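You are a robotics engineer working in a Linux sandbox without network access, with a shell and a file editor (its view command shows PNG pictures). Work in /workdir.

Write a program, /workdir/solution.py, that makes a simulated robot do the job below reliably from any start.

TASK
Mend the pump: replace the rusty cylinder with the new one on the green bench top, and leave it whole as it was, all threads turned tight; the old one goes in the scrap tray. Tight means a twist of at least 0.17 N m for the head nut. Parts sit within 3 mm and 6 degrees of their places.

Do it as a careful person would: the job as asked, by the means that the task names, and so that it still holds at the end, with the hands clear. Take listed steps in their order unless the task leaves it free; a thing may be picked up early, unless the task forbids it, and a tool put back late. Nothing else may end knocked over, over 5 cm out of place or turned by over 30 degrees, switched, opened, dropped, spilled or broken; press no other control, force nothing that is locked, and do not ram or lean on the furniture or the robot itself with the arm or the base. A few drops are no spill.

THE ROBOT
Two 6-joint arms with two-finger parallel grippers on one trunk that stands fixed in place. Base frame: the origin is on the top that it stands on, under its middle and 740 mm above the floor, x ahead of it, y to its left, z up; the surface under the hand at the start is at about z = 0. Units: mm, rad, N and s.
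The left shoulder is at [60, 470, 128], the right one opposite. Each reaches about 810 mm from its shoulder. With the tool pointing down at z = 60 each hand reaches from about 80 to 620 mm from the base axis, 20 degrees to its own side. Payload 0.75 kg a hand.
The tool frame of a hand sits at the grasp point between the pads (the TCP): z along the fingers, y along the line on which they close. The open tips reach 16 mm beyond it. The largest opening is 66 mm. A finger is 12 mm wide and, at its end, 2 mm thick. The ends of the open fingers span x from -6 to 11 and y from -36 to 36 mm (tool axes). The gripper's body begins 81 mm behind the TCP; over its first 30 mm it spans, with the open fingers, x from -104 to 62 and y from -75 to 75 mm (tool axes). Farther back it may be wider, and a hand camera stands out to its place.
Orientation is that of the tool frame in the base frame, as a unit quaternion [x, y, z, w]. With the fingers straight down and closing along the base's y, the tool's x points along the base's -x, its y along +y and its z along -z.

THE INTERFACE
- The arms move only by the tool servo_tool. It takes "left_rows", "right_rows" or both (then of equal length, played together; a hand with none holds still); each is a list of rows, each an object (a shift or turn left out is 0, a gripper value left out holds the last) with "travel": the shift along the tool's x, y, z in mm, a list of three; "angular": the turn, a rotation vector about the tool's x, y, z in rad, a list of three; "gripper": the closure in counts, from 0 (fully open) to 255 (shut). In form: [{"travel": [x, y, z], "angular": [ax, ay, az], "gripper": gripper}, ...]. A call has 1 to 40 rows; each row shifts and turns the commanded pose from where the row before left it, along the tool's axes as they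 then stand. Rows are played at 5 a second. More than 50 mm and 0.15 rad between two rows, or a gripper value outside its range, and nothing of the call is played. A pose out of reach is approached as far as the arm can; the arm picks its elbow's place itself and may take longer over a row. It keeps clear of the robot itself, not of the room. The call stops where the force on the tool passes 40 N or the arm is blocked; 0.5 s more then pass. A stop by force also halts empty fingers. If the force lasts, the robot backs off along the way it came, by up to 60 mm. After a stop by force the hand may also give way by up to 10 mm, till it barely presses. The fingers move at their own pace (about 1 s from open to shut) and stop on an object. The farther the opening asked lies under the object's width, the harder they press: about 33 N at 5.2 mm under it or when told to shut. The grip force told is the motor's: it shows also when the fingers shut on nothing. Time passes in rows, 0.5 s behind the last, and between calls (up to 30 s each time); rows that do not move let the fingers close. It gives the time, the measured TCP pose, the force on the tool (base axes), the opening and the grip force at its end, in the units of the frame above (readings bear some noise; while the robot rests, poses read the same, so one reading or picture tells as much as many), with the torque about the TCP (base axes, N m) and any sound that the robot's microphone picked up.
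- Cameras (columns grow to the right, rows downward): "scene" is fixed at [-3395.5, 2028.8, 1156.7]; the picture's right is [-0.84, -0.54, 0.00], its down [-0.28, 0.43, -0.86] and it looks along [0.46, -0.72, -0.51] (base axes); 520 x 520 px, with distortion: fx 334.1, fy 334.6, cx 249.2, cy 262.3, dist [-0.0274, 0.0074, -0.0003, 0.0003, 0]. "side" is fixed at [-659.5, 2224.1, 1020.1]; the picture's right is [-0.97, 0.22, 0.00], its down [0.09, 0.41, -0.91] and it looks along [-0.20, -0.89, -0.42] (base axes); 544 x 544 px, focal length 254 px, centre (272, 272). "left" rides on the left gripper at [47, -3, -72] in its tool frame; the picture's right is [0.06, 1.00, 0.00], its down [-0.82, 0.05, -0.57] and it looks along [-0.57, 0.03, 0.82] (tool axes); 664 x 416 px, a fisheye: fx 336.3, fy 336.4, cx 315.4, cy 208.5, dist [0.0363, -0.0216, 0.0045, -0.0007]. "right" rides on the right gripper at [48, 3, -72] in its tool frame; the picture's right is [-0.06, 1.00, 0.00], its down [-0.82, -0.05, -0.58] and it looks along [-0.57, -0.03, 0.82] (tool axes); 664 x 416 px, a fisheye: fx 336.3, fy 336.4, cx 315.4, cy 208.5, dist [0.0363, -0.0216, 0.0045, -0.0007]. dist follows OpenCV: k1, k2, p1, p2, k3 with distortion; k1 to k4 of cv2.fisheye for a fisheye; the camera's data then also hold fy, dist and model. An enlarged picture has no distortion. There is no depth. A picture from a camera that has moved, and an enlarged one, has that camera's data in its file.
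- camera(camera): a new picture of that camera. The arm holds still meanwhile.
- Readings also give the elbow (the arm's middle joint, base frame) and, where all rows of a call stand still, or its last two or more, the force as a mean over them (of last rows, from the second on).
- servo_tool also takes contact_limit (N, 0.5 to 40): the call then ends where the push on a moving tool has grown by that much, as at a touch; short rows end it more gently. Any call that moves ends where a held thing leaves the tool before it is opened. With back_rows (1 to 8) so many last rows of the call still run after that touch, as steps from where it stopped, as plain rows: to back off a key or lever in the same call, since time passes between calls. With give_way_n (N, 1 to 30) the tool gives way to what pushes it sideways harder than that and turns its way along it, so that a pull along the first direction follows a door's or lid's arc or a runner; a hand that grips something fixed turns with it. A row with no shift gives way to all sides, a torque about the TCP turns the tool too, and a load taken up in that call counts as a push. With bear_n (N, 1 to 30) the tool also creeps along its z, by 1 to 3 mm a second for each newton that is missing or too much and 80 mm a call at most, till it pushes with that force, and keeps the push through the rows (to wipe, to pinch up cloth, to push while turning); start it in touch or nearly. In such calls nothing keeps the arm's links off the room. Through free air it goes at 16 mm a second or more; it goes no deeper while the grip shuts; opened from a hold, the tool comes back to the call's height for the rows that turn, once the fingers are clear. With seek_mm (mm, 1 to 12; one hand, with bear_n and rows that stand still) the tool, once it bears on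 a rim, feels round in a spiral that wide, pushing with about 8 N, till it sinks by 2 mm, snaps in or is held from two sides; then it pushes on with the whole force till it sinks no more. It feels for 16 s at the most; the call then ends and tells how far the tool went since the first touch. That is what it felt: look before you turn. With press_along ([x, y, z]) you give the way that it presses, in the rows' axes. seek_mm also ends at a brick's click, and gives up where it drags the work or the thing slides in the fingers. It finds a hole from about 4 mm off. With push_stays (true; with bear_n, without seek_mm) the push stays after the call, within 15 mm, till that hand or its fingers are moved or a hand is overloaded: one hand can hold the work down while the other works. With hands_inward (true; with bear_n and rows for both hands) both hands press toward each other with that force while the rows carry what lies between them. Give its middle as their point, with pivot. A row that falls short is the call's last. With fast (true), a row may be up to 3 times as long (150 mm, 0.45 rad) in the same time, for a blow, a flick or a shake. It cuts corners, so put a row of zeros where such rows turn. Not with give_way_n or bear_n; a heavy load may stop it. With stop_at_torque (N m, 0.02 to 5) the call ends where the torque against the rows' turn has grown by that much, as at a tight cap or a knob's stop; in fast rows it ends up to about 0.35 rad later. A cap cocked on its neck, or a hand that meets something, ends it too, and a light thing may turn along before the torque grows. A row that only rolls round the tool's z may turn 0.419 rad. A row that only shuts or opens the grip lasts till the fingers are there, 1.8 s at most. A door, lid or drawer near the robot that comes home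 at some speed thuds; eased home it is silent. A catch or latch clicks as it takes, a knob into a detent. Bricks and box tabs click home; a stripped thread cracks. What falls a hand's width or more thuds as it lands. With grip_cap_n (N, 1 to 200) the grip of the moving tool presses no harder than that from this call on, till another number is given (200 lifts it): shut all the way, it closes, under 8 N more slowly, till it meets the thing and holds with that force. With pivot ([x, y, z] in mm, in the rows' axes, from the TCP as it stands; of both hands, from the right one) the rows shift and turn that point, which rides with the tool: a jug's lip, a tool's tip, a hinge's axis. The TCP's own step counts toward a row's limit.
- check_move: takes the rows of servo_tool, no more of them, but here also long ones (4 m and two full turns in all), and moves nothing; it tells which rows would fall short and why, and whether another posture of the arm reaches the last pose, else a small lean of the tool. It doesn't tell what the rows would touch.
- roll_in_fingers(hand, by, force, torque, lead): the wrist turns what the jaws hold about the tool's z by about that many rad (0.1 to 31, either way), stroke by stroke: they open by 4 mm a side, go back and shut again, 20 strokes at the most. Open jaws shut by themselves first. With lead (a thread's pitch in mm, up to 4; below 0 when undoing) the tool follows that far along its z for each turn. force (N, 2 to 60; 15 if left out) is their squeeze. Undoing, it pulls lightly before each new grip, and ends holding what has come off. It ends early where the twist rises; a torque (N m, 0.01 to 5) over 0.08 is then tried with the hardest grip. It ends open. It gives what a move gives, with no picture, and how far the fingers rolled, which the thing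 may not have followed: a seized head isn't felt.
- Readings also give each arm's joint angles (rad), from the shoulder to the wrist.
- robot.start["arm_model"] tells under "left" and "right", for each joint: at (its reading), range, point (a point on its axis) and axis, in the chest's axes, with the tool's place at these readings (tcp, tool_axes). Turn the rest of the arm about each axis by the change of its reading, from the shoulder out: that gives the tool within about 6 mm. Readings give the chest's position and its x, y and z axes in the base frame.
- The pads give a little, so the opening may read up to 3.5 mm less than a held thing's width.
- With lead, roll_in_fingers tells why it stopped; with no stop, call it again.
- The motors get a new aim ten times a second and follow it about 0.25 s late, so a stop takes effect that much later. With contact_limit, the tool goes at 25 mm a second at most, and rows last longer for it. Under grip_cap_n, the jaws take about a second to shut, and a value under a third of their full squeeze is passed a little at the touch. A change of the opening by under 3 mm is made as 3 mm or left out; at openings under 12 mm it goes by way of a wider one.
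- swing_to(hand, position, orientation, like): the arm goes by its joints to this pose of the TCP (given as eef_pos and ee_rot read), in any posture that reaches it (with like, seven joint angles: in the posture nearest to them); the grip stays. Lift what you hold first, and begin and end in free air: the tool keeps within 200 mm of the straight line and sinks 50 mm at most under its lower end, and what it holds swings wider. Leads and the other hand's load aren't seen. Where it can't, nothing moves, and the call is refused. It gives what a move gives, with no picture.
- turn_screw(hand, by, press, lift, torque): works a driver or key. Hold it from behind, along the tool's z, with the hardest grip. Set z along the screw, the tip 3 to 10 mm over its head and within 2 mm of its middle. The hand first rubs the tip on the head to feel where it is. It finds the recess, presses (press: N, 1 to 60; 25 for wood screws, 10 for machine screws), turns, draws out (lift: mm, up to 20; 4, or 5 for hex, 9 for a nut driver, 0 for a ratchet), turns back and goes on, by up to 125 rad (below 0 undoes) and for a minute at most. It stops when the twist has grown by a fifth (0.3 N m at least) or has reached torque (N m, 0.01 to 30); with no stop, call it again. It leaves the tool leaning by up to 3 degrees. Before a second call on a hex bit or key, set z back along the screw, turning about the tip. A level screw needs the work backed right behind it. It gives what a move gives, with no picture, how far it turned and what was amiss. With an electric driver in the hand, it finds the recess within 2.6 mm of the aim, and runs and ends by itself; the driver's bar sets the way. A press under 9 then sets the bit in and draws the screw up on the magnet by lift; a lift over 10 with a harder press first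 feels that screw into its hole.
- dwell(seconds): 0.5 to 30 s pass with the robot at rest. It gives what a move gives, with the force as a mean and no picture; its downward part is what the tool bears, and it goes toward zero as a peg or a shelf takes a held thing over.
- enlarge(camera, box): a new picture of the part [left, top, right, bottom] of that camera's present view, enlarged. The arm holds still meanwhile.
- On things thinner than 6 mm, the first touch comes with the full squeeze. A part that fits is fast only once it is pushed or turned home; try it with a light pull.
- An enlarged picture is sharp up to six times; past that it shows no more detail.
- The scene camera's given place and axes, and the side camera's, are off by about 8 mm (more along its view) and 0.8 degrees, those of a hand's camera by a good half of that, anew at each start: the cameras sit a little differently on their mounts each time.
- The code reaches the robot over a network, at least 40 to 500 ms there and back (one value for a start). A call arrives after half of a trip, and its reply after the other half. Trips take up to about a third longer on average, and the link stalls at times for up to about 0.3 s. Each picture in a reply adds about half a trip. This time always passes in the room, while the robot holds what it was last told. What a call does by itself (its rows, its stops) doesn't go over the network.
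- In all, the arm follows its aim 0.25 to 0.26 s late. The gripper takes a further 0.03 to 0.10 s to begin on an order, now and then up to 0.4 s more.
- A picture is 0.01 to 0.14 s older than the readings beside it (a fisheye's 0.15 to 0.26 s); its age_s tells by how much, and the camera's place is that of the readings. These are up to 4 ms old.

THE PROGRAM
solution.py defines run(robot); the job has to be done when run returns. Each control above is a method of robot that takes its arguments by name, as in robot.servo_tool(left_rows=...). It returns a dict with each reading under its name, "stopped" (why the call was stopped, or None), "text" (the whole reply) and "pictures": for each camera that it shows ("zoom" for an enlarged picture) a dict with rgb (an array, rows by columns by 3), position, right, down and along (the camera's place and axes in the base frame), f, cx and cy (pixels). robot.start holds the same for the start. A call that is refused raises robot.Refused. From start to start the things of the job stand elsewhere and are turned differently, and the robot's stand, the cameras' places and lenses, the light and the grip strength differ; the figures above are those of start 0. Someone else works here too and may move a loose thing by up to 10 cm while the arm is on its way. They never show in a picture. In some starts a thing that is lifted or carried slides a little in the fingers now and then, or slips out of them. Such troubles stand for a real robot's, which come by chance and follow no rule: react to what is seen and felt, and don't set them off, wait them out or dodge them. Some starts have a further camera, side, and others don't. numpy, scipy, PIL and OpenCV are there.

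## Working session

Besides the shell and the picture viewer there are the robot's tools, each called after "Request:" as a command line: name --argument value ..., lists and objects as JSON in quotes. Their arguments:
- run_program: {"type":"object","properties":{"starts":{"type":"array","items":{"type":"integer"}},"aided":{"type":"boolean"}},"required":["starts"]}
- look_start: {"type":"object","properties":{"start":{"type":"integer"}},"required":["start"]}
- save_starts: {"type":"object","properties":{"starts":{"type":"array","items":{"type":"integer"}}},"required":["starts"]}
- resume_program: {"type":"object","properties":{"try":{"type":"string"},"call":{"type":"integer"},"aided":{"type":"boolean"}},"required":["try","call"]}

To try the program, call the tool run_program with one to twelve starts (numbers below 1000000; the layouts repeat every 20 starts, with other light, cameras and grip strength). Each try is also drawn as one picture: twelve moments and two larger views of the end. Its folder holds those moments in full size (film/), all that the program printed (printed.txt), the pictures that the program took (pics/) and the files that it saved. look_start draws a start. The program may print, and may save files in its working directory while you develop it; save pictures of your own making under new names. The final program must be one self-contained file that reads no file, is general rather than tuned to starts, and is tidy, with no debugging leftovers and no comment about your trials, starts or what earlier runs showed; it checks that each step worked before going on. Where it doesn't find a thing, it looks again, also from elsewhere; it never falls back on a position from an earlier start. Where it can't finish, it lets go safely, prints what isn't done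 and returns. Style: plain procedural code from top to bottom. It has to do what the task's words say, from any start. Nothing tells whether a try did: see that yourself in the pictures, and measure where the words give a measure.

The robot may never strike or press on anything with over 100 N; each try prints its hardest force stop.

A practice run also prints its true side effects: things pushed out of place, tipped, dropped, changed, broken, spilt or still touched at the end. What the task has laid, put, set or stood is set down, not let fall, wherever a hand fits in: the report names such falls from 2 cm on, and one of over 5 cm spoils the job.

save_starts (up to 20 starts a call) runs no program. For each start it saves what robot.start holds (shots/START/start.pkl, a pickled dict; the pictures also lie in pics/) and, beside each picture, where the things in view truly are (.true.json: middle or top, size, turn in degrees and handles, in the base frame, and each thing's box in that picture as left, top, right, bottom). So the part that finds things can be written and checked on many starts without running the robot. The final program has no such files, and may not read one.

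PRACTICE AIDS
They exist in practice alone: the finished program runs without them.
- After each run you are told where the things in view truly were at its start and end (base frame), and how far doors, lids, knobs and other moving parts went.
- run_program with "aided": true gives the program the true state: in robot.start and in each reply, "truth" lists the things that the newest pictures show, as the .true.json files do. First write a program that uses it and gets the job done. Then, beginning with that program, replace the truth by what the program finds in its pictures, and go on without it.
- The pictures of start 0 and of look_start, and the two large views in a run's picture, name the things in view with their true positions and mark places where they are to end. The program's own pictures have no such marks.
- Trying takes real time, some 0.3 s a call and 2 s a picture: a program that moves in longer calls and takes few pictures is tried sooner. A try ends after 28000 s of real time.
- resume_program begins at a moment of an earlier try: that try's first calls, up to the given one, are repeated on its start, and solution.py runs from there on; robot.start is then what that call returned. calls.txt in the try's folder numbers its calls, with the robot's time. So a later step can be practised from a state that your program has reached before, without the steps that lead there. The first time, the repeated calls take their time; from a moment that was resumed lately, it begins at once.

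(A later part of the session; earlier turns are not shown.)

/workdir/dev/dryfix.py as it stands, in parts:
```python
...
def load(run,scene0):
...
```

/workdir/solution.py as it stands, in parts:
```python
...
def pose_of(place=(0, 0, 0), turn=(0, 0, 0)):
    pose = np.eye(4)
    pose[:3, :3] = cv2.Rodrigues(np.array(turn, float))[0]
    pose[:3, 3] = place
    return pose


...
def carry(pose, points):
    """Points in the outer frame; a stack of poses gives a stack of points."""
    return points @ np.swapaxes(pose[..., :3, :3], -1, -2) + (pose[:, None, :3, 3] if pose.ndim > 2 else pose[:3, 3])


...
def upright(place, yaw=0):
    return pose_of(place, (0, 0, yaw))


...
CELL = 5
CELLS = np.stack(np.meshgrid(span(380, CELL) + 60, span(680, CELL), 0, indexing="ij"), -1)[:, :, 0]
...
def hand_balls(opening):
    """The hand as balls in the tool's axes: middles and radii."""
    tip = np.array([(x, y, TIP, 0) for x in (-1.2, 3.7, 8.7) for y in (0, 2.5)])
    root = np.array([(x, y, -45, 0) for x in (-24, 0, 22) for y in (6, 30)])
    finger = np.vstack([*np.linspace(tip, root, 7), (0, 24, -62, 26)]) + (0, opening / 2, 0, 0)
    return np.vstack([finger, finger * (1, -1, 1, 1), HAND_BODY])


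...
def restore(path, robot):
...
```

Request:
run_program --starts '[519,520,521,522,523,524,525,526,600,601,602,603]'

```text
start 519: the program ran to its end; ended at 1281 s after 554 calls; force stops 0; side effects: none; picture: runs/079_start519/film.png
truly, at the start (base frame, mm): cylinder middle [87.0, -299.0, 25.0], turned 36.0 degrees; head gasket middle [175.0, 125.0, 160.0], turned -90.0 degrees; head cover middle [175.0, 125.0, 176.0], turned -90.0 degrees; cylinder middle [175.0, -65.0, 125.0], turned -90.0 degrees; valve plate middle [175.0, -65.0, 154.0], turned -90.0 degrees; head gasket middle [175.0, -65.0, 160.0], turned -90.0 degrees; head cover middle [175.0, -65.0, 175.0], turned -90.0 degrees; copper pipe middle [175.0, 30.0, 203.0], turned -90.0 degrees; head nut middle [136.0, 125.0, 194.0], turned -90.0 degrees; head nut middle [214.0, 125.0, 194.0], turned -90.0 degrees; head nut middle [214.0, -65.0, 194.0], turned -90.0 degrees; rusty cylinder middle [175.0, 125.0, 125.0], turned -90.0 degrees; pump scrap top [295.0, 299.0, 4.0], turned -58.0 degrees; leaflet middle [356.0, -256.0, 133.0], turned -91.0 degrees; scrap tray middle [295.0, 299.0, 13.0], turned -58.0 degrees
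truly, at the end (base frame, mm): cylinder middle [175.0, 125.0, 125.0], turned 115.0 degrees; valve plate middle [175.0, 124.0, 154.0], turned -90.0 degrees; head gasket middle [175.0, 125.0, 160.0], turned -90.0 degrees; head cover middle [175.0, 124.0, 175.0], turned -90.0 degrees; cylinder middle [175.0, -65.0, 125.0], turned -90.0 degrees; valve plate middle [175.0, -65.0, 154.0], turned -90.0 degrees; head gasket middle [175.0, -65.0, 160.0], turned -90.0 degrees; head cover middle [175.0, -65.0, 175.0], turned -90.0 degrees; copper pipe middle [175.0, 30.0, 203.0], turned -90.0 degrees; head nut middle [136.0, 125.0, 194.0], turned -48.0 degrees; head nut middle [214.0, 125.0, 194.0], turned 64.0 degrees; head nut middle [136.0, -65.0, 194.0], turned -90.0 degrees; head nut middle [214.0, -65.0, 194.0], turned -90.0 degrees; rusty cylinder middle [294.0, 300.0, 29.0], turned -90.0 degrees; pump scrap top [295.0, 299.0, 4.0], turned -58.0 degrees; leaflet middle [356.0, -256.0, 133.0], turned -91.0 degrees
The pump is mended.

start 520: the program ran to its end; ended at 1103 s after 547 calls; force stops 0; side effects: none; picture: runs/079_start520/film.png
truly, at the start (base frame, mm): cylinder middle [357.0, 84.0, 25.0], turned -99.0 degrees; valve plate middle [175.0, 75.0, 154.0], turned -90.0 degrees; head gasket middle [175.0, 75.0, 160.0], turned -90.0 degrees; head cover middle [175.0, 75.0, 176.0], turned -90.0 degrees; cylinder middle [175.0, -115.0, 125.0], turned -90.0 degrees; valve plate middle [175.0, -115.0, 154.0], turned -90.0 degrees; head gasket middle [175.0, -115.0, 160.0], turned -90.0 degrees; head cover middle [175.0, -115.0, 175.0], turned -90.0 degrees; copper pipe middle [175.0, -20.0, 203.0], turned -90.0 degrees; head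 nut middle [136.0, 75.0, 194.0], turned -90.0 degrees; head nut middle [214.0, 75.0, 194.0], turned -90.0 degrees; head nut middle [214.0, -115.0, 194.0], turned -90.0 degrees; rusty cylinder middle [175.0, 75.0, 125.0], turned -90.0 degrees; pump scrap top [317.0, 217.0, 4.0], turned -122.0 degrees; scrap tray middle [317.0, 217.0, 13.0], turned -122.0 degrees; leaflet middle [387.0, -242.0, 133.0], turned -88.0 degrees
truly, at the end (base frame, mm): cylinder middle [175.0, 75.0, 125.0], turned -54.0 degrees; valve plate middle [175.0, 75.0, 154.0], turned -90.0 degrees; head gasket middle [174.0, 75.0, 160.0], turned -90.0 degrees; head cover middle [174.0, 75.0, 175.0], turned -90.0 degrees; cylinder middle [175.0, -115.0, 125.0], turned -90.0 degrees; valve plate middle [175.0, -115.0, 154.0], turned -90.0 degrees; head gasket middle [175.0, -115.0, 160.0], turned -90.0 degrees; head cover middle [175.0, -115.0, 175.0], turned -90.0 degrees; copper pipe middle [175.0, -19.0, 203.0], turned -90.0 degrees; head nut middle [214.0, 75.0, 194.0], turned 49.0 degrees; head nut middle [136.0, -115.0, 194.0], turned -90.0 degrees; head nut middle [214.0, -115.0, 194.0], turned -90.0 degrees; rusty cylinder middle [318.0, 216.0, 29.0], turned -90.0 degrees; pump scrap top [317.0, 217.0, 4.0], turned -122.0 degrees; leaflet middle [387.0, -242.0, 133.0], turned -88.0 degrees; scrap tray middle [317.0, 217.0, 13.0], turned -122.0 degrees
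The pump is mended.

start 521: the program ran to its end; ended at 1275 s after 643 calls; force stops 0; side effects: none; picture: runs/079_start521/film.png
truly, at the start (base frame, mm): cylinder middle [179.0, -219.0, 25.0], turned 48.0 degrees; valve plate middle [125.0, 125.0, 154.0], turned -90.0 degrees; head gasket middle [125.0, 125.0, 160.0], turned -90.0 degrees; head cover middle [125.0, 125.0, 176.0], turned -90.0 degrees; cylinder middle [125.0, -65.0, 125.0], turned -90.0 degrees; valve plate middle [125.0, -65.0, 154.0], turned -90.0 degrees; head gasket middle [125.0, -65.0, 160.0], turned -90.0 degrees; head cover middle [125.0, -65.0, 175.0], turned -90.0 degrees; copper pipe middle [125.0, 30.0, 203.0], turned -90.0 degrees; head nut middle [164.0, 125.0, 194.0], turned -90.0 degrees; rusty cylinder middle [125.0, 125.0, 125.0], turned -90.0 degrees; pump scrap top [213.0, 317.0, 4.0], turned -95.0 degrees; leaflet middle [339.0, -265.0, 133.0], turned -90.0 degrees; scrap tray middle [213.0, 317.0, 13.0], turned -95.0 degrees
truly, at the end (base frame, mm): cylinder middle [126.0, 125.0, 125.0], turned 37.0 degrees; valve plate middle [125.0, 124.0, 154.0], turned -90.0 degrees; head gasket middle [125.0, 124.0, 160.0], turned -90.0 degrees; head cover middle [125.0, 124.0, 175.0], turned -90.0 degrees; cylinder middle [125.0, -65.0, 125.0], turned -90.0 degrees; valve plate middle [125.0, -65.0, 154.0], turned -90.0 degrees; head gasket middle [125.0, -65.0, 160.0], turned -90.0 degrees; head cover middle [125.0, -65.0, 175.0], turned -90.0 degrees; copper pipe middle [125.0, 29.0, 203.0], turned -90.0 degrees; head nut middle [86.0, 125.0, 194.0], turned -64.0 degrees; head nut middle [164.0, 125.0, 194.0], turned 156.0 degrees; head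 nut middle [86.0, -65.0, 194.0], turned -90.0 degrees; head nut middle [164.0, -65.0, 194.0], turned -90.0 degrees; rusty cylinder middle [213.0, 318.0, 29.0], turned -90.0 degrees; pump scrap top [213.0, 317.0, 4.0], turned -95.0 degrees; leaflet middle [339.0, -265.0, 133.0], turned -90.0 degrees
Setback: stopped in row 10 (left hand): the torque grew by the amount asked; the commanded pose is now the measured one.
The pump is mended.

start 522: the program ran to its end; ended at 1040 s after 552 calls; force stops 0; side effects: none; picture: runs/079_start522/film.png
truly, at the start (base frame, mm): cylinder middle [114.0, -326.0, 25.0], turned -97.0 degrees; valve plate middle [175.0, 25.0, 154.0], turned -90.0 degrees; head gasket middle [175.0, 25.0, 160.0], turned -90.0 degrees; head cover middle [175.0, 25.0, 176.0], turned -90.0 degrees; cylinder middle [175.0, -165.0, 125.0], turned -90.0 degrees; head gasket middle [175.0, -165.0, 160.0], turned -90.0 degrees; head cover middle [175.0, -165.0, 175.0], turned -90.0 degrees; copper pipe middle [175.0, -70.0, 203.0], turned -90.0 degrees; head nut middle [136.0, 25.0, 194.0], turned -90.0 degrees; head nut middle [214.0, 25.0, 194.0], turned -90.0 degrees; head nut middle [136.0, -165.0, 194.0], turned -90.0 degrees; head nut middle [214.0, -165.0, 194.0], turned -90.0 degrees; rusty cylinder middle [175.0, 25.0, 125.0], turned -90.0 degrees; pump scrap top [139.0, 223.0, 4.0], turned -111.0 degrees; leaflet middle [369.0, -326.0, 133.0], turned -96.0 degrees; chip shield middle [200.0, 640.0, 29.0], turned 0.0 degrees
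truly, at the end (base frame, mm): cylinder middle [175.0, 24.0, 125.0], turned 173.0 degrees; valve plate middle [175.0, 25.0, 154.0], turned -90.0 degrees; head gasket middle [176.0, 26.0, 160.0], turned -90.0 degrees; head cover middle [175.0, 26.0, 175.0], turned -90.0 degrees; cylinder middle [175.0, -165.0, 125.0], turned -90.0 degrees; valve plate middle [175.0, -165.0, 154.0], turned -90.0 degrees; head gasket middle [175.0, -165.0, 160.0], turned -90.0 degrees; head cover middle [175.0, -165.0, 175.0], turned -90.0 degrees; copper pipe middle [176.0, -69.0, 203.0], turned -90.0 degrees; head nut middle [214.0, 25.0, 194.0], turned 135.0 degrees; head nut middle [136.0, -165.0, 194.0], turned -90.0 degrees; head nut middle [214.0, -165.0, 194.0], turned -90.0 degrees; rusty cylinder middle [138.0, 224.0, 29.0], turned -90.0 degrees; pump scrap top [139.0, 223.0, 4.0], turned -111.0 degrees; leaflet middle [369.0, -326.0, 133.0], turned -96.0 degrees; scrap tray middle [139.0, 223.0, 13.0], turned -111.0 degrees
The pump is mended.

start 523: the program ran to its end; ended at 1190 s after 546 calls; force stops 0; side effects: none; picture: runs/079_start523/film.png
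truly, at the start (base frame, mm): cylinder middle [187.0, -297.0, 25.0], turned -50.0 degrees; valve plate middle [125.0, 75.0, 154.0], turned -90.0 degrees; head gasket middle [125.0, 75.0, 160.0], turned -90.0 degrees; head cover middle [125.0, 75.0, 176.0], turned -90.0 degrees; cylinder middle [125.0, -115.0, 125.0], turned -90.0 degrees; valve plate middle [125.0, -115.0, 154.0], turned -90.0 degrees; head gasket middle [125.0, -115.0, 160.0], turned -90.0 degrees; head cover middle [125.0, -115.0, 175.0], turned -90.0 degrees; copper pipe middle [125.0, -20.0, 203.0], turned -90.0 degrees; head nut middle [86.0, 75.0, 194.0], turned -90.0 degrees; head nut middle [164.0, 75.0, 194.0], turned -90.0 degrees; head nut middle [86.0, -115.0, 194.0], turned -90.0 degrees; head nut middle [164.0, -115.0, 194.0], turned -90.0 degrees; rusty cylinder middle [125.0, 75.0, 125.0], turned -90.0 degrees; pump scrap top [46.0, 237.0, 4.0], turned -54.0 degrees; leaflet middle [343.0, -218.0, 133.0], turned -91.0 degrees
truly, at the end (base frame, mm): cylinder middle [125.0, 75.0, 125.0], turned 3.0 degrees; valve plate middle [125.0, 74.0, 154.0], turned -90.0 degrees; head gasket middle [125.0, 75.0, 160.0], turned -90.0 degrees; head cover middle [125.0, 75.0, 175.0], turned -90.0 degrees; cylinder middle [125.0, -115.0, 125.0], turned -90.0 degrees; valve plate middle [125.0, -115.0, 154.0], turned -90.0 degrees; head gasket middle [125.0, -115.0, 160.0], turned -90.0 degrees; head cover middle [125.0, -115.0, 175.0], turned -90.0 degrees; copper pipe middle [125.0, -20.0, 203.0], turned -90.0 degrees; head nut middle [86.0, 75.0, 194.0], turned -9.0 degrees; head nut middle [164.0, 75.0, 194.0], turned 46.0 degrees; head nut middle [86.0, -115.0, 194.0], turned -90.0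 degrees; head nut middle [164.0, -115.0, 194.0], turned -90.0 degrees; rusty cylinder middle [46.0, 237.0, 29.0], turned -45.0 degrees; pump scrap top [46.0, 237.0, 4.0], turned -54.0 degrees; leaflet middle [343.0, -218.0, 133.0], turned -91.0 degrees
The pump is mended.

start 524: the program ran to its end; ended at 1145 s after 578 calls; force stops 0; side effects: none; picture: runs/079_start524/film.png
truly, at the start (base frame, mm): cylinder middle [164.0, -298.0, 25.0], turned 40.0 degrees; valve plate middle [125.0, 75.0, 154.0], turned -90.0 degrees; head gasket middle [125.0, 75.0, 160.0], turned -90.0 degrees; head cover middle [125.0, 75.0, 176.0], turned -90.0 degrees; cylinder middle [125.0, -115.0, 125.0], turned -90.0 degrees; valve plate middle [125.0, -115.0, 154.0], turned -90.0 degrees; head gasket middle [125.0, -115.0, 160.0], turned -90.0 degrees; head cover middle [125.0, -115.0, 175.0], turned -90.0 degrees; copper pipe middle [125.0, -20.0, 203.0], turned -90.0 degrees; head nut middle [164.0, 75.0, 194.0], turned -90.0 degrees; head nut middle [86.0, -115.0, 194.0], turned -90.0 degrees; head nut middle [164.0, -115.0, 194.0], turned -90.0 degrees; rusty cylinder middle [125.0, 75.0, 125.0], turned -90.0 degrees; pump scrap top [111.0, 282.0, 4.0], turned -121.0 degrees; leaflet middle [322.0, -326.0, 133.0], turned -91.0 degrees; scrap tray middle [111.0, 282.0, 13.0], turned -121.0 degrees
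truly, at the end (base frame, mm): cylinder middle [125.0, 75.0, 125.0], turned 119.0 degrees; valve plate middle [125.0, 75.0, 154.0], turned -90.0 degrees; head gasket middle [126.0, 74.0, 160.0], turned -90.0 degrees; head cover middle [126.0, 74.0, 175.0], turned -90.0 degrees; cylinder middle [125.0, -115.0, 125.0], turned -90.0 degrees; valve plate middle [125.0, -115.0, 154.0], turned -90.0 degrees; head gasket middle [125.0, -115.0, 160.0], turned -90.0 degrees; head cover middle [125.0, -115.0, 175.0], turned -90.0 degrees; copper pipe middle [126.0, -20.0, 203.0], turned -90.0 degrees; head nut middle [86.0, 75.0, 194.0], turned 36.0 degrees; head nut middle [164.0, 75.0, 194.0], turned -7.0 degrees; head nut middle [86.0, -115.0, 194.0], turned -90.0 degrees; head nut middle [164.0, -115.0, 194.0], turned -90.0 degrees; rusty cylinder middle [111.0, 283.0, 29.0], turned -90.0 degrees; pump scrap top [111.0, 282.0, 4.0], turned -121.0 degrees; leaflet middle [322.0, -326.0, 133.0], turned -91.0 degrees
The pump is mended.

start 525: the program ran to its end; ended at 1167 s after 623 calls; force stops 0; side effects: none; picture: runs/079_start525/film.png
truly, at the start (base frame, mm): cylinder middle [91.0, -277.0, 25.0], turned 2.0 degrees; valve plate middle [125.0, 125.0, 154.0], turned -90.0 degrees; head gasket middle [125.0, 125.0, 160.0], turned -90.0 degrees; head cover middle [125.0, 125.0, 176.0], turned -90.0 degrees; cylinder middle [125.0, -65.0, 125.0], turned -90.0 degrees; valve plate middle [125.0, -65.0, 154.0], turned -90.0 degrees; head gasket middle [125.0, -65.0, 160.0], turned -90.0 degrees; head cover middle [125.0, -65.0, 175.0], turned -90.0 degrees; head nut middle [164.0, 125.0, 194.0], turned -90.0 degrees; head nut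 middle [164.0, -65.0, 194.0], turned -90.0 degrees; rusty cylinder middle [125.0, 125.0, 125.0], turned -90.0 degrees; pump scrap top [273.0, 291.0, 4.0], turned -56.0 degrees; leaflet middle [316.0, -221.0, 133.0], turned -86.0 degrees; scrap tray middle [273.0, 291.0, 13.0], turned -56.0 degrees
truly, at the end (base frame, mm): cylinder middle [125.0, 125.0, 125.0], turned 65.0 degrees; valve plate middle [125.0, 125.0, 154.0], turned -90.0 degrees; head gasket middle [125.0, 125.0, 160.0], turned -90.0 degrees; head cover middle [125.0, 125.0, 175.0], turned -90.0 degrees; cylinder middle [125.0, -65.0, 125.0], turned -90.0 degrees; valve plate middle [125.0, -65.0, 154.0], turned -90.0 degrees; head gasket middle [125.0, -65.0, 160.0], turned -90.0 degrees; head cover middle [125.0, -65.0, 175.0], turned -90.0 degrees; copper pipe middle [125.0, 31.0, 203.0], turned -90.0 degrees; head nut middle [86.0, 125.0, 194.0], turned -31.0 degrees; head nut middle [164.0, 125.0, 194.0], turned 125.0 degrees; head nut middle [86.0, -65.0, 194.0], turned -90.0 degrees; head nut middle [164.0, -65.0, 194.0], turned -90.0 degrees; rusty cylinder middle [273.0, 291.0, 29.0], turned -90.0 degrees; pump scrap top [273.0, 291.0, 4.0], turned -56.0 degrees; leaflet middle [316.0, -221.0, 133.0], turned -86.0 degrees
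Setback: the nut is not where it was.
Setback: the pipe does not sit right.
The pump is mended.

start 526: the program ran to its end; ended at 1018 s after 545 calls; force stops 0; side effects: none; picture: runs/079_start526/film.png
truly, at the start (base frame, mm): cylinder middle [211.0, -227.0, 25.0], turned 131.0 degrees; head cover middle [175.0, 125.0, 176.0], turned -90.0 degrees; cylinder middle [175.0, -65.0, 125.0], turned -90.0 degrees; valve plate middle [175.0, -65.0, 154.0], turned -90.0 degrees; head gasket middle [175.0, -65.0, 160.0], turned -90.0 degrees; head cover middle [175.0, -65.0, 175.0], turned -90.0 degrees; copper pipe middle [175.0, 30.0, 203.0], turned -90.0 degrees; head nut middle [136.0, 125.0, 194.0], turned -90.0 degrees; head nut middle [214.0, 125.0, 194.0], turned -90.0 degrees; head nut middle [136.0, -65.0, 194.0], turned -90.0 degrees; head nut middle [214.0, -65.0, 194.0], turned -90.0 degrees; pump scrap top [355.0, 140.0, 4.0], turned 113.0 degrees; leaflet middle [370.0, -303.0, 133.0], turned -92.0 degrees; scrap tray middle [355.0, 140.0, 13.0], turned 113.0 degrees
truly, at the end (base frame, mm): cylinder middle [175.0, 125.0, 125.0], turned 118.0 degrees; valve plate middle [175.0, 124.0, 154.0], turned -90.0 degrees; head gasket middle [175.0, 124.0, 160.0], turned -90.0 degrees; head cover middle [175.0, 124.0, 175.0], turned -90.0 degrees; cylinder middle [175.0, -65.0, 125.0], turned -90.0 degrees; valve plate middle [175.0, -65.0, 154.0], turned -90.0 degrees; head gasket middle [175.0, -65.0, 160.0], turned -90.0 degrees; head cover middle [175.0, -65.0, 175.0], turned -90.0 degrees; copper pipe middle [174.0, 29.0, 203.0], turned -90.0 degrees; head nut middle [136.0, 125.0, 194.0], turned 4.0 degrees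; head nut middle [214.0, 125.0, 194.0], turned 33.0 degrees; head nut middle [136.0, -65.0, 194.0], turned -90.0 degrees; head nut middle [214.0, -65.0, 194.0], turned -90.0 degrees; rusty cylinder middle [354.0, 140.0, 29.0], turned -60.0 degrees; pump scrap top [355.0, 140.0, 4.0], turned 113.0 degrees; leaflet middle [370.0, -303.0, 133.0], turned -92.0 degrees
The pump is mended.

start 600: the program ran to its end; ended at 1289 s after 562 calls; force stops 0; side effects: none; picture: runs/079_start600/film.png
truly, at the start (base frame, mm): cylinder middle [357.0, 84.0, 25.0], turned -99.0 degrees; valve plate middle [175.0, 75.0, 154.0], turned -90.0 degrees; head gasket middle [175.0, 75.0, 160.0], turned -90.0 degrees; head cover middle [175.0, 75.0, 176.0], turned -90.0 degrees; cylinder middle [175.0, -115.0, 125.0], turned -90.0 degrees; valve plate middle [175.0, -115.0, 154.0], turned -90.0 degrees; head gasket middle [175.0, -115.0, 160.0], turned -90.0 degrees; head cover middle [175.0, -115.0, 175.0], turned -90.0 degrees; copper pipe middle [175.0, -20.0, 203.0], turned -90.0 degrees; head nut middle [136.0, 75.0, 194.0], turned -90.0 degrees; head nut middle [214.0, 75.0, 194.0], turned -90.0 degrees; head nut middle [214.0, -115.0, 194.0], turned -90.0 degrees; rusty cylinder middle [175.0, 75.0, 125.0], turned -90.0 degrees; pump scrap top [317.0, 217.0, 4.0], turned -122.0 degrees; scrap tray middle [317.0, 217.0, 13.0], turned -122.0 degrees; leaflet middle [387.0, -242.0, 133.0], turned -88.0 degrees
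truly, at the end (base frame, mm): cylinder middle [175.0, 74.0, 125.0], turned 169.0 degrees; valve plate middle [174.0, 76.0, 154.0], turned -90.0 degrees; head gasket middle [174.0, 75.0, 160.0], turned -90.0 degrees; head cover middle [174.0, 75.0, 175.0], turned -90.0 degrees; cylinder middle [175.0, -115.0, 125.0], turned -90.0 degrees; valve plate middle [175.0, -115.0, 154.0], turned -90.0 degrees; head gasket middle [175.0, -115.0, 160.0], turned -90.0 degrees; head cover middle [175.0, -115.0, 175.0], turned -90.0 degrees; copper pipe middle [175.0, -20.0, 203.0], turned -89.0 degrees; head nut middle [136.0, 75.0, 194.0], turned 47.0 degrees; head nut middle [214.0, 75.0, 194.0], turned -14.0 degrees; head nut middle [136.0, -115.0, 194.0], turned -90.0 degrees; head nut middle [214.0, -115.0, 194.0], turned -90.0 degrees; rusty cylinder middle [317.0, 217.0, 29.0], turned -90.0 degrees; pump scrap top [317.0, 217.0, 4.0], turned -122.0 degrees; leaflet middle [391.0, -246.0, 133.0], turned -89.0 degrees
Setback: the cylinder is not where it was.
The pump is mended.

start 601: the program ran to its end; ended at 1288 s after 552 calls; force stops 0; side effects: none; picture: runs/079_start601/film.png
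truly, at the start (base frame, mm): cylinder middle [179.0, -219.0, 25.0], turned 48.0 degrees; valve plate middle [125.0, 125.0, 154.0], turned -90.0 degrees; head gasket middle [125.0, 125.0, 160.0], turned -90.0 degrees; head cover middle [125.0, 125.0, 176.0], turned -90.0 degrees; head cover middle [125.0, -65.0, 175.0], turned -90.0 degrees; head nut middle [164.0, 125.0, 194.0], turned -90.0 degrees; rusty cylinder middle [125.0, 125.0, 125.0], turned -90.0 degrees; pump scrap top [213.0, 317.0, 4.0], turned -95.0 degrees; leaflet middle [339.0, -265.0, 133.0], turned -90.0 degrees; scrap tray middle [213.0, 317.0, 13.0], turned -95.0 degrees
truly, at the end (base frame, mm): cylinder middle [125.0, 126.0, 125.0], turned 37.0 degrees; valve plate middle [125.0, 126.0, 154.0], turned -90.0 degrees; head gasket middle [125.0, 124.0, 160.0], turned -90.0 degrees; head cover middle [124.0, 124.0, 175.0], turned -90.0 degrees; cylinder middle [125.0, -65.0, 125.0], turned -90.0 degrees; valve plate middle [125.0, -65.0, 154.0], turned -90.0 degrees; head gasket middle [125.0, -65.0, 160.0], turned -90.0 degrees; head cover middle [125.0, -65.0, 175.0], turned -90.0 degrees; copper pipe middle [124.0, 29.0, 203.0], turned -90.0 degrees; head nut middle [86.0, 125.0, 194.0], turned 48.0 degrees; head nut middle [164.0, 125.0, 194.0], turned 24.0 degrees; head nut middle [86.0, -65.0, 194.0], turned -90.0 degrees; head nut middle [164.0, -65.0, 194.0], turned -90.0 degrees; rusty cylinder middle [213.0, 317.0, 29.0], turned -90.0 degrees; pump scrap top [213.0, 317.0, 4.0], turned -95.0 degrees; leaflet middle [339.0, -265.0, 133.0], turned -90.0 degrees
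The pump is mended.

start 602: the program ran to its end; ended at 1198 s after 572 calls; force stops 0; side effects: none; picture: runs/079_start602/film.png
truly, at the start (base frame, mm): cylinder middle [114.0, -326.0, 25.0], turned -97.0 degrees; valve plate middle [175.0, 25.0, 154.0], turned -90.0 degrees; head gasket middle [175.0, 25.0, 160.0], turned -90.0 degrees; head cover middle [175.0, 25.0, 176.0], turned -90.0 degrees; cylinder middle [175.0, -165.0, 125.0], turned -90.0 degrees; head gasket middle [175.0, -165.0, 160.0], turned -90.0 degrees; head cover middle [175.0, -165.0, 175.0], turned -90.0 degrees; copper pipe middle [175.0, -70.0, 203.0], turned -90.0 degrees; head nut middle [136.0, 25.0, 194.0], turned -90.0 degrees; head nut middle [214.0, 25.0, 194.0], turned -90.0 degrees; head nut middle [136.0, -165.0, 194.0], turned -90.0 degrees; head nut middle [214.0, -165.0, 194.0], turned -90.0 degrees; rusty cylinder middle [175.0, 25.0, 125.0], turned -90.0 degrees; pump scrap top [139.0, 223.0, 4.0], turned -111.0 degrees; leaflet middle [369.0, -326.0, 133.0], turned -96.0 degrees; chip shield middle [200.0, 640.0, 29.0], turned 0.0 degrees
truly, at the end (base frame, mm): cylinder middle [175.0, 26.0, 125.0], turned -142.0 degrees; valve plate middle [176.0, 25.0, 154.0], turned -90.0 degrees; head gasket middle [175.0, 24.0, 160.0], turned -90.0 degrees; head cover middle [175.0, 24.0, 175.0], turned -90.0 degrees; cylinder middle [175.0, -165.0, 125.0], turned -90.0 degrees; valve plate middle [175.0, -165.0, 154.0], turned -90.0 degrees; head gasket middle [175.0, -165.0, 160.0], turned -90.0 degrees; head cover middle [175.0, -165.0, 175.0], turned -90.0 degrees; copper pipe middle [175.0, -70.0, 203.0], turned -90.0 degrees;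 head nut middle [136.0, 25.0, 194.0], turned -32.0 degrees; head nut middle [214.0, 25.0, 194.0], turned -7.0 degrees; head nut middle [136.0, -165.0, 194.0], turned -90.0 degrees; head nut middle [214.0, -165.0, 194.0], turned -90.0 degrees; rusty cylinder middle [139.0, 221.0, 29.0], turned -90.0 degrees; pump scrap top [139.0, 223.0, 4.0], turned -111.0 degrees; leaflet middle [369.0, -326.0, 133.0], turned -96.0 degrees
The pump is mended.

start 603: the program ran to its end; ended at 1137 s after 548 calls; force stops 0; side effects: none; picture: runs/079_start603/film.png
truly, at the start (base frame, mm): cylinder middle [187.0, -297.0, 25.0], turned -50.0 degrees; valve plate middle [125.0, 75.0, 154.0], turned -90.0 degrees; head gasket middle [125.0, 75.0, 160.0], turned -90.0 degrees; head cover middle [125.0, 75.0, 176.0], turned -90.0 degrees; cylinder middle [125.0, -115.0, 125.0], turned -90.0 degrees; valve plate middle [125.0, -115.0, 154.0], turned -90.0 degrees; head gasket middle [125.0, -115.0, 160.0], turned -90.0 degrees; head cover middle [125.0, -115.0, 175.0], turned -90.0 degrees; copper pipe middle [125.0, -20.0, 203.0], turned -90.0 degrees; head nut middle [164.0, 75.0, 194.0], turned -90.0 degrees; head nut middle [164.0, -115.0, 194.0], turned -90.0 degrees; rusty cylinder middle [125.0, 75.0, 125.0], turned -90.0 degrees; pump scrap top [46.0, 237.0, 4.0], turned -54.0 degrees; leaflet middle [343.0, -218.0, 133.0], turned -91.0 degrees; scrap tray middle [46.0, 237.0, 13.0], turned -54.0 degrees
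truly, at the end (base frame, mm): cylinder middle [124.0, 75.0, 125.0], turned -16.0 degrees; valve plate middle [125.0, 75.0, 154.0], turned -90.0 degrees; head gasket middle [124.0, 75.0, 160.0], turned -90.0 degrees; head cover middle [124.0, 75.0, 175.0], turned -90.0 degrees; cylinder middle [125.0, -115.0, 125.0], turned -90.0 degrees; valve plate middle [125.0, -115.0, 154.0], turned -90.0 degrees; head gasket middle [125.0, -115.0, 160.0], turned -90.0 degrees; head cover middle [125.0, -115.0, 175.0], turned -90.0 degrees; copper pipe middle [124.0, -19.0, 203.0], turned -90.0 degrees; head nut middle [86.0, 75.0, 194.0], turned -1.0 degrees; head nut middle [164.0, 75.0, 194.0], turned -18.0 degrees; head nut middle [86.0, -115.0, 194.0], turned -90.0 degrees; head nut middle [164.0, -115.0, 194.0], turned -90.0 degrees; rusty cylinder middle [46.0, 236.0, 29.0], turned -45.0 degrees; pump scrap top [46.0, 237.0, 4.0], turned -54.0 degrees; leaflet middle [343.0, -218.0, 133.0], turned -91.0 degrees
The pump is mended.
```

```bash
cd /workdir && grep -vE "locate|above" runs/079_start600/dev.txt | cut -c1-170 | grep -B12 -A22 "is not where"; echo ======; grep -vE "locate|guess" runs/079_start521/dev.txt | cut -c1-200 | grep -B10 -A12 "SETBACK"; echo =====; grep -vE "guess" runs/079_start525/dev.txt | cut -c1-200 | grep -B14 -A8 "SETBACK fit_pipe"
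```

```text
[196 p49]    spot left 0.80 86 cylinder [ 0.4 -0.6 -0.1] [-0. -0. -0.] at [141.8 237.5   4.2]
[196 p49] CHECKPOINT scrap_cylinder
[197 p49]   option left 0 28 -45
[198 p49]   option left 0.2 32 -60
[199 p49]   option left 0.35 33 -90
[200 p49]   option left 0.5 22 -75
[201 p49]   option left 0.6 16 -30
[202 p49]   option right 0.35 20 45
[203 p49]   option right 0.5 8 30
[204 p49]   option right 0.6 14 30
[206 p50]    spot left 0.88 95 cylinder [0.2 0.5 0.6] [-0. -0. -0.] at [181.6 103.8   0.8]
[208 p51]    spot left 0.04 4 cylinder [0. 0. 0.] [0. 0. 0.] at [181.6 103.8   0.8]
[208 p51] SETBACK fit_cylinder the cylinder is not where it was
[208 p51] CHECKPOINT call208
[221 p55]   guess cylinder 4 0.67 0.32 [174.  37.  26.] 1
[230 p58] closely cylinder 3 0.73 0.37 [175.  37.  25.] 0
[230 p58]    found left 
[232 p58]   option left 0 19 90
[233 p58]   option left 0.35 12 -90
[234 p58]   option left 0.5 26 -105
[235 p58]   option left 0.6 34 -105
[237 p59]    spot left 0.90 97 cylinder [-0.4 -0.   0. ] [0. 0. 0.] at [174.2  37.2   0.2]
[239 p60]    spot left 0.96 104 cylinder [-0.7 -0.5 -0.5] [-0.   0.1  0. ] at [173.5  36.8  -0.3]
[244 p60] close in cylinder [-1.5  0.5 -0.2] [ 0.2  0.1 -0.3]
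[245 p60] grab cylinder 54.6
[248 p61]    grip left 0.87 94 cylinder [-1.   0.2  1. ] [-0.3 -0.   0. ] at [170.9  39.9  14.8] 1.6
[250 p62]    grip left 0.88 95 cylinder [-0.3 -0.   0. ] [ 0.  -0.2  0. ] at [ -0.  173.3 216.3] 0.8
[252 p63]    grip left 0.87 94 cylinder [0. 0. 0.] [0.  0.1 0. ] at [  0.3 169.8 168.3] 0.2
[255 p64]    grip left 0.89 96 cylinder [ 0.  -0.1  0. ] [ 0.1  0.  -0. ] at [ -1.3  94.6 151.2] 0.3
[257 p65]    grip left 0.86 93 cylinder [ 0.  0. -0.] [-0.1  0.1  0. ] at [  0.2  95.  135.6] 0.2
[258 p65]    press [-0.4 -0.9 -0.2] [-0.2  0.1 -0.1] F [-0.4, -1.0, -2.4] slack [ 0  0  3 -2  0  1] open 54.6
[259 p66]    grip left 0.92 99 cylinder [-0.2  0.1  0.1] [-0.1 -0.2  0. ] at [ -0.3  94.2 127.7] 0.2
[260 p66]    press [-0.5 -0.8  0.6] [-0.1 -0.1  0.1] F [0.9, -5.7, 8.8] slack [ -1   2  10   0 -10  -3] open 54.6
[264 p67]    spot left 0.87 94 cylinder [-0.3 -0.8  0.5] [0. 0. 0.] at [ -0.3  94.2 100.5]
[265 p67] CHECKPOINT fit_cylinder
======
[413 p88]    grip left 1.00 56 nut [-0.1  0.   0.1] [-0.  0. -0.] at [ 38.4  95.2 215.8] 0.6
[415 p89]    grip left 1.00 56 nut [-0.  0.  0.] [-0. -0. -0.] at [ 38.6  95.2 200.4] 0.2
[418 p89]   above [1.4 0.6 0.2] [-0.   0.   0.5]
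[419 p89]    press [ 2.1  0.5 -0.9] [ 0.1 -0.4  0.2] F [1.3, 1.8, -3.5] slack [ 2  0  0  7  1 -2] open 22.8
[420 p90]    grip left 1.00 56 nut [ 0.1 -0.  -0.1] [ 0. -0.  0.] at [ 40.6  95.4 189.4] 0.4
[421 p90]    press [ 1.1  0.3 -0.9] [-0.1 -0.3  0.2] F [0.9, 1.2, -3.8] slack [ 1  2 -2  4  3 -3] open 22.8
[426 p91]    spot left 1.00 56 nut [ 1.5  0.3 -0.4] [-0.  0. -0.] at [ 40.5  95.3 189.6]
[438 p92]    spot left 1.00 56 nut [ 1.4  0.4 -0.4] [ 0.  0. -0.] at [ 40.4  95.4 187.8]
[448 p93]    spot left 1.00 56 nut [ 1.4  0.3 -0.3] [-0. -0.  0.] at [ 40.4  95.3 186.1]
[457 p93]   ! servo_tool stopped in row 10 (left hand): the torque grew by the amount asked; the commanded pose is now the measured one []
[457 p93] SETBACK fit_nuts stopped in row 10 (left hand): the torque grew by the amount asked; the commanded pose is now the measured one
[457 p93] CHECKPOINT call457
[466 p95] close in nut [-0.6 -0.8  0.1] [-0.   0.1 -0.1]
[480 p96]    spot left 1.00 56 nut [ 1.4  0.8 -0.3] [-0. -0. -0.] at [ 40.4  95.8 190. ]
[484 p96] grab nut 23.6
[485 p96]   pull [-0.5  0.3  4.3] [-0.   0.1  0. ] F [0.5, -2.7, -0.3] slack [ 0  1 -4 -2  3  0] open 23.6
[488 p97]    grip left 0.98 55 nut [-0.2  0.   0. ] [-0.1 -0.2 -0. ] at [ 39.2  95.1 207.6] 0.4
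[491 p98]    grip left 1.00 56 nut [-0.   0.  -0.1] [-0.1 -0.1 -0. ] at [ 38.3  95.3 214.2] 0.2
[493 p99]    grip left 1.00 56 nut [-0.1  0.   0.1] [-0.  -0.1 -0. ] at [ 38.3  94.4 199.5] 0.1
[495 p99]   above [-0.1 -0.   0. ] [ 0.2 -0.1  0. ]
[496 p99]    press [ 0.6  0.1 -0.4] [ 0.1 -0.2  0.1] F [1.1, 5.2, -6.5] slack [ 0  0  3  4 -3 -2] open 23.6
[497 p100]    grip left 1.00 56 nut [0.1 0.1 0.4] [-0.  0.  0.] at [ 40.3  95.2 189.7] 0.3
[498 p100]    press [ 0.8  0.1 -0.6] [ 0.  -0.2  0.1] F [0.0, 5.9, -3.9] slack [ 0  0  1  3 -1 -2] open 23.6
=====
[560 p114]    spot left 0.89 100 nut [ 0.2  0.  -0.1] [-0. -0. -0.] at [-38.8  95.  183.9]
[560 p114] CHECKPOINT fit_nuts
[563 p115]    spot right 0.85 50 pipe [-0.2  0.1 -0.1] [-0.   0.  -0.2] at [ -0.8 -97.  209.4]
[565 p116]    spot right 0.93 57 pipe [-0.1  0.   0.1] [0.  0.1 0.2] at [ -0.9 -97.  209.5]
[570 p116] close in pipe [ 0.7  0.2 -0. ] [-0.1 -0.2  0.1]
[571 p116] grab pipe 8.8
[574 p117]    grip right 0.87 52 pipe [-0.5 -0.1 -0.2] [ 0.8  0.5 -0.2] at [ -0.7 -97.9 256.1] 0.6
[581 p119]    grip left 0.62 154 pipe [0.5 0.4 1.1] [-2.   0.   0.4] at [ -0.3   2.  253.6] 2.1
[585 p121]    grip left 0.66 168 pipe [-1.   0.  -1.5] [ 2.5 -0.  -0.7] at [ -0.5   1.3 241.7] 2.4
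[588 p121]   above [-0.9 -0.2  0.7] [ 0.1  0.  -0. ]
[589 p121]    press [ 0.1 -0.7  1.5] [ 0.2 -0.1  0.4] F [0.5, 0.4, -1.7] slack [ 1  4  3  0 -4  7] open 8.8
[592 p123]    grip left 0.59 132 pipe [ 0.6 -0.7  0.6] [-1.9 -0.5  0.5] at [  1.   -1.  233.8] 2.0
[593 p123]    press [-0.3  0.   0.2] [1.6 0.  0.3] F [1.3, 7.3, 12.2] slack [ 2 17 10 -6  0  6] open 8.8
[599 p125]    spot left 0.60 149 pipe [ 2.1 -3.8 -1.6] [-0.2 -0.  -0.2] at [  2.3  -3.7 222.4]
[599 p125] SETBACK fit_pipe the pipe does not sit right
[599 p125] CHECKPOINT call599
[613 p129]    locate left 0.64 434 [-0.1 -0.3 -0.3] [ 0.2  0.1 -0.2]
[622 p132] closely pipe 3 0.55 0.36 [ -0.   1. 224.] 0
[622 p132]    found left 
[623 p132] CHECKPOINT fit_pipe
```

```bash
cd /workdir && cat > dev/leaf.py <<'E'
import sys,pickle,glob
exec(open('/workdir/solution.py').read())
run=glob.glob(f'/workdir/runs/{sys.argv[1]}*')[0]; lx,ly=float(sys.argv[2]),float(sys.argv[3])
L=[d for d in pickle.load(open(run+'/log.pkl','rb')) if d['kind']=='call']
prev=None
balls=hand_balls(66)
for d in L:
    r=d['reply']
    if 'left_eef_pos' not in r: continue
    if prev is not None and d['name']=='servo_tool':
        for h in ('left','right'):
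            if h+'_rows' in d['args']:
                P=pose_of(prev[h+'_eef_pos'],Rotation.from_quat(prev[h+'_ee_rot']).as_rotvec()); best=(1e9,)
                for i,row in enumerate(d['args'][h+'_rows']):
                    P=P@pose_of(row.get('travel',(0,0,0)),row.get('angular',(0,0,0)))
                    c=carry(P,balls[:,:3])
                    front=lx-50+c[:,2]/266*100
                    g=np.max([front-c[:,0],np.abs(c[:,1]-ly)-150,c[:,2]-266],0)-balls[:,3]
                    if g.min()<best[0]: best=(g.min().round(),i,c[g.argmin()].round(),g.argmin())
                if best[0]<40: print(d['call'],h,best,r[h+'_ft_force'])
    prev=r
E
python3 dev/leaf.py 079_start600 387 -242; grep -h leaflet -A12 shots/0/pics/*scene*.true.json 2>/dev/null | head -5; python3 - <<'E'
import json,glob
for f in glob.glob('/workdir/shots/0/**/*.true.json',recursive=True)[:4]:
    t=json.load(open(f)); t=t.get('things',t) if isinstance(t,dict) else t
    for x in t:
        if 'leaflet' in str(x.get('name')): print(x)
E
```

```text
242 left (np.float64(39.0), 0, array([339., -33., 132.]), np.int64(88)) [-5.9, 9.0, -1.1]
{"time_s": 0.0, "things": [{"name": "cylinder", "centre": [357.0, 84.0, 25.0], "size": [55.0, 54.0, 50.0], "yaw": -99.0, "tilt": 0, "foot_top_z": [0.0, 50.0], "box": [58, 173, 64, 179]}, {"name": "head gasket", "centre": [175.0, 75.0, 160.0], "size": [59.0, 102.0, 4.0], "yaw": -90.0, "tilt": 0, "foot_top_z": [158.0, 162.0]}, {"name": "head cover", "centre": [175.0, 75.0, 176.0], "size": [56.0, 100.0, 27.0], "yaw": -90.0, "tilt": 0, "foot_top_z": [162.0, 189.0], "box": [62, 163, 73, 167]}, {"name": "cylinder", "centre": [175.0, -115.0, 125.0], "size": [55.0, 54.0, 50.0], "yaw": -90.0, "tilt": 0, "foot_top_z": [100.0, 150.0]}, {"name": "valve plate", "centre":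 [175.0, -115.0, 154.0], "size": [56.0, 100.0, 8.0], "yaw": -90.0, "tilt": 0, "foot_top_z": [150.0, 158.0]}, {"name": "head gasket", "centre": [175.0, -115.0, 160.0], "size": [59.0, 102.0, 4.0], "yaw": -90.0, "tilt": 0, "foot_top_z": [158.0, 162.0]}, {"name": "head cover", "centre": [175.0, -115.0, 175.0], "size": [56.0, 100.0, 27.0], "yaw": -90.0, "tilt": 0, "foot_top_z": [162.0, 189.0]}, {"name": "copper pipe", "centre": [175.0, -20.0, 203.0], "size": [201.0, 10.0, 55.0], "yaw": -90.0, "tilt": 0, "foot_top_z": [176.0, 231.0], "box": [66, 156, 83, 163]}, {"name": "head nut", "centre": [136.0, 75.0, 194.0], "size": [25.0, 24.0, 20.0], "yaw": -90.0, "tilt": 0, "foot_top_z": [184.0, 204.0]}, {"name": "head nut", "centre": [214.0, 75.0, 194.0], "size": [25.0, 24.0, 20.0], "yaw": -90.0, "tilt": 0, "foot_top_z": [184.0, 204.0]}, {"name": "head nut", "centre": [136.0, -115.0, 194.0], "size": [25.0, 24.0, 20.0], "yaw": -90.0, "tilt": 0, "foot_top_z": [184.0, 204.0]}, {"name": "head nut", "centre": [214.0, -115.0, 194.0], "size": [25.0, 24.0, 20.0], "yaw": -90.0, "tilt": 0, "foot_top_z": [184.0, 204.0]}, {"name": "rusty cylinder", "centre": [175.0, 75.0, 125.0], "size": [55.0, 54.0, 50.0], "yaw": -90.0, "tilt": 0, "foot_top_z": [100.0, 150.0], "box": [65, 167, 72, 173]}, {"name": "pump scrap", "top": [317.0, 217.0, 4.0], "size": [114.0, 94.0], "yaw": -122.0}, {"name": "leaflet", "centre": [387.0, -242.0, 133.0], "size": [420.0, 193.0, 265.0], "yaw": -88.0, "tilt": 0, "foot_top_z": [0.0, 265.0], "box": [60, 143, 105, 171]}, {"name": "scrap tray", "centre": [317.0, 217.0, 13.0], "size": [120.0, 100.0, 25.0], "yaw": -122.0, "tilt": 0, "foot_top_z": [0.0, 25.0], "box": [46, 178, 58, 184]}]}
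{'name': 'leaflet', 'centre': [387.0, -242.0, 133.0], 'size': [420.0, 193.0, 265.0], 'yaw': -88.0, 'tilt': 0, 'foot_top_z': [0.0, 265.0], 'box': [84, 244, 119, 287]}
{'name': 'leaflet', 'centre': [387.0, -242.0, 133.0], 'size': [420.0, 193.0, 265.0], 'yaw': -88.0, 'tilt': 0, 'foot_top_z': [0.0, 265.0], 'box': [60, 143, 105, 171]}
{'name': 'leaflet', 'centre': [387.0, -242.0, 133.0], 'size': [420.0, 193.0, 265.0], 'yaw': -88.0, 'tilt': 0, 'foot_top_z': [0.0, 265.0], 'box': [319, 15, 686, 340]}
{'name': 'leaflet', 'centre': [387.0, -242.0, 133.0], 'size': [420.0, 193.0, 265.0], 'yaw': -88.0, 'tilt': 0, 'foot_top_z': [0.0, 265.0], 'box': [-68, 67, 186, 339]}
```

```bash
cd /workdir && cat > /tmp/t.py <<'E'
exec(open('/workdir/solution.py').read())
ims=[]
for run,ck,(ox,oy),(lx,ly,yaw) in (('079_start600','take_stock',(175,-20),(387,-242,-88)),('079_start600','fit_cylinder',(175,-20),(387,-242,-88)),('079_start526','fit_cylinder',(175,30),(370,-303,-92)),('078_start512','fit_pipe',(175,30),(371,-169,-87))):
    arms=restore(f'/workdir/runs/{run}/ck_{ck}.pkl',None); b=arms[0]['bench']
    im=np.dstack([b['free'].clip(0,60)*3,b['bare']*200,b['bare']*0]).astype(np.uint8)
    im=cv2.resize(im,None,fx=2.5,fy=2.5,interpolation=cv2.INTER_NEAREST)
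    c=carry(upright((lx-ox,ly-oy,0),np.radians(yaw)),np.array([(-210,-96,0),(210,-96,0),(210,96,0),(-210,96,0)]))
    px=((c[:,:2]-CELLS[0,0,:2])/CELL*2.5+1)[:,::-1].astype(np.int32)
    cv2.polylines(im,[px],True,(0,0,255),1)
    ims.append(im[::-1,::-1])
cv2.imwrite('/workdir/v/x.png',np.vstack([np.hstack(ims[:2]),np.hstack(ims[2:])]))
E
python3 /tmp/t.py; python3 dev/view.py 079_start600 y.png 2 1 raw 56 57 59 60
```

```text
(no output)
```

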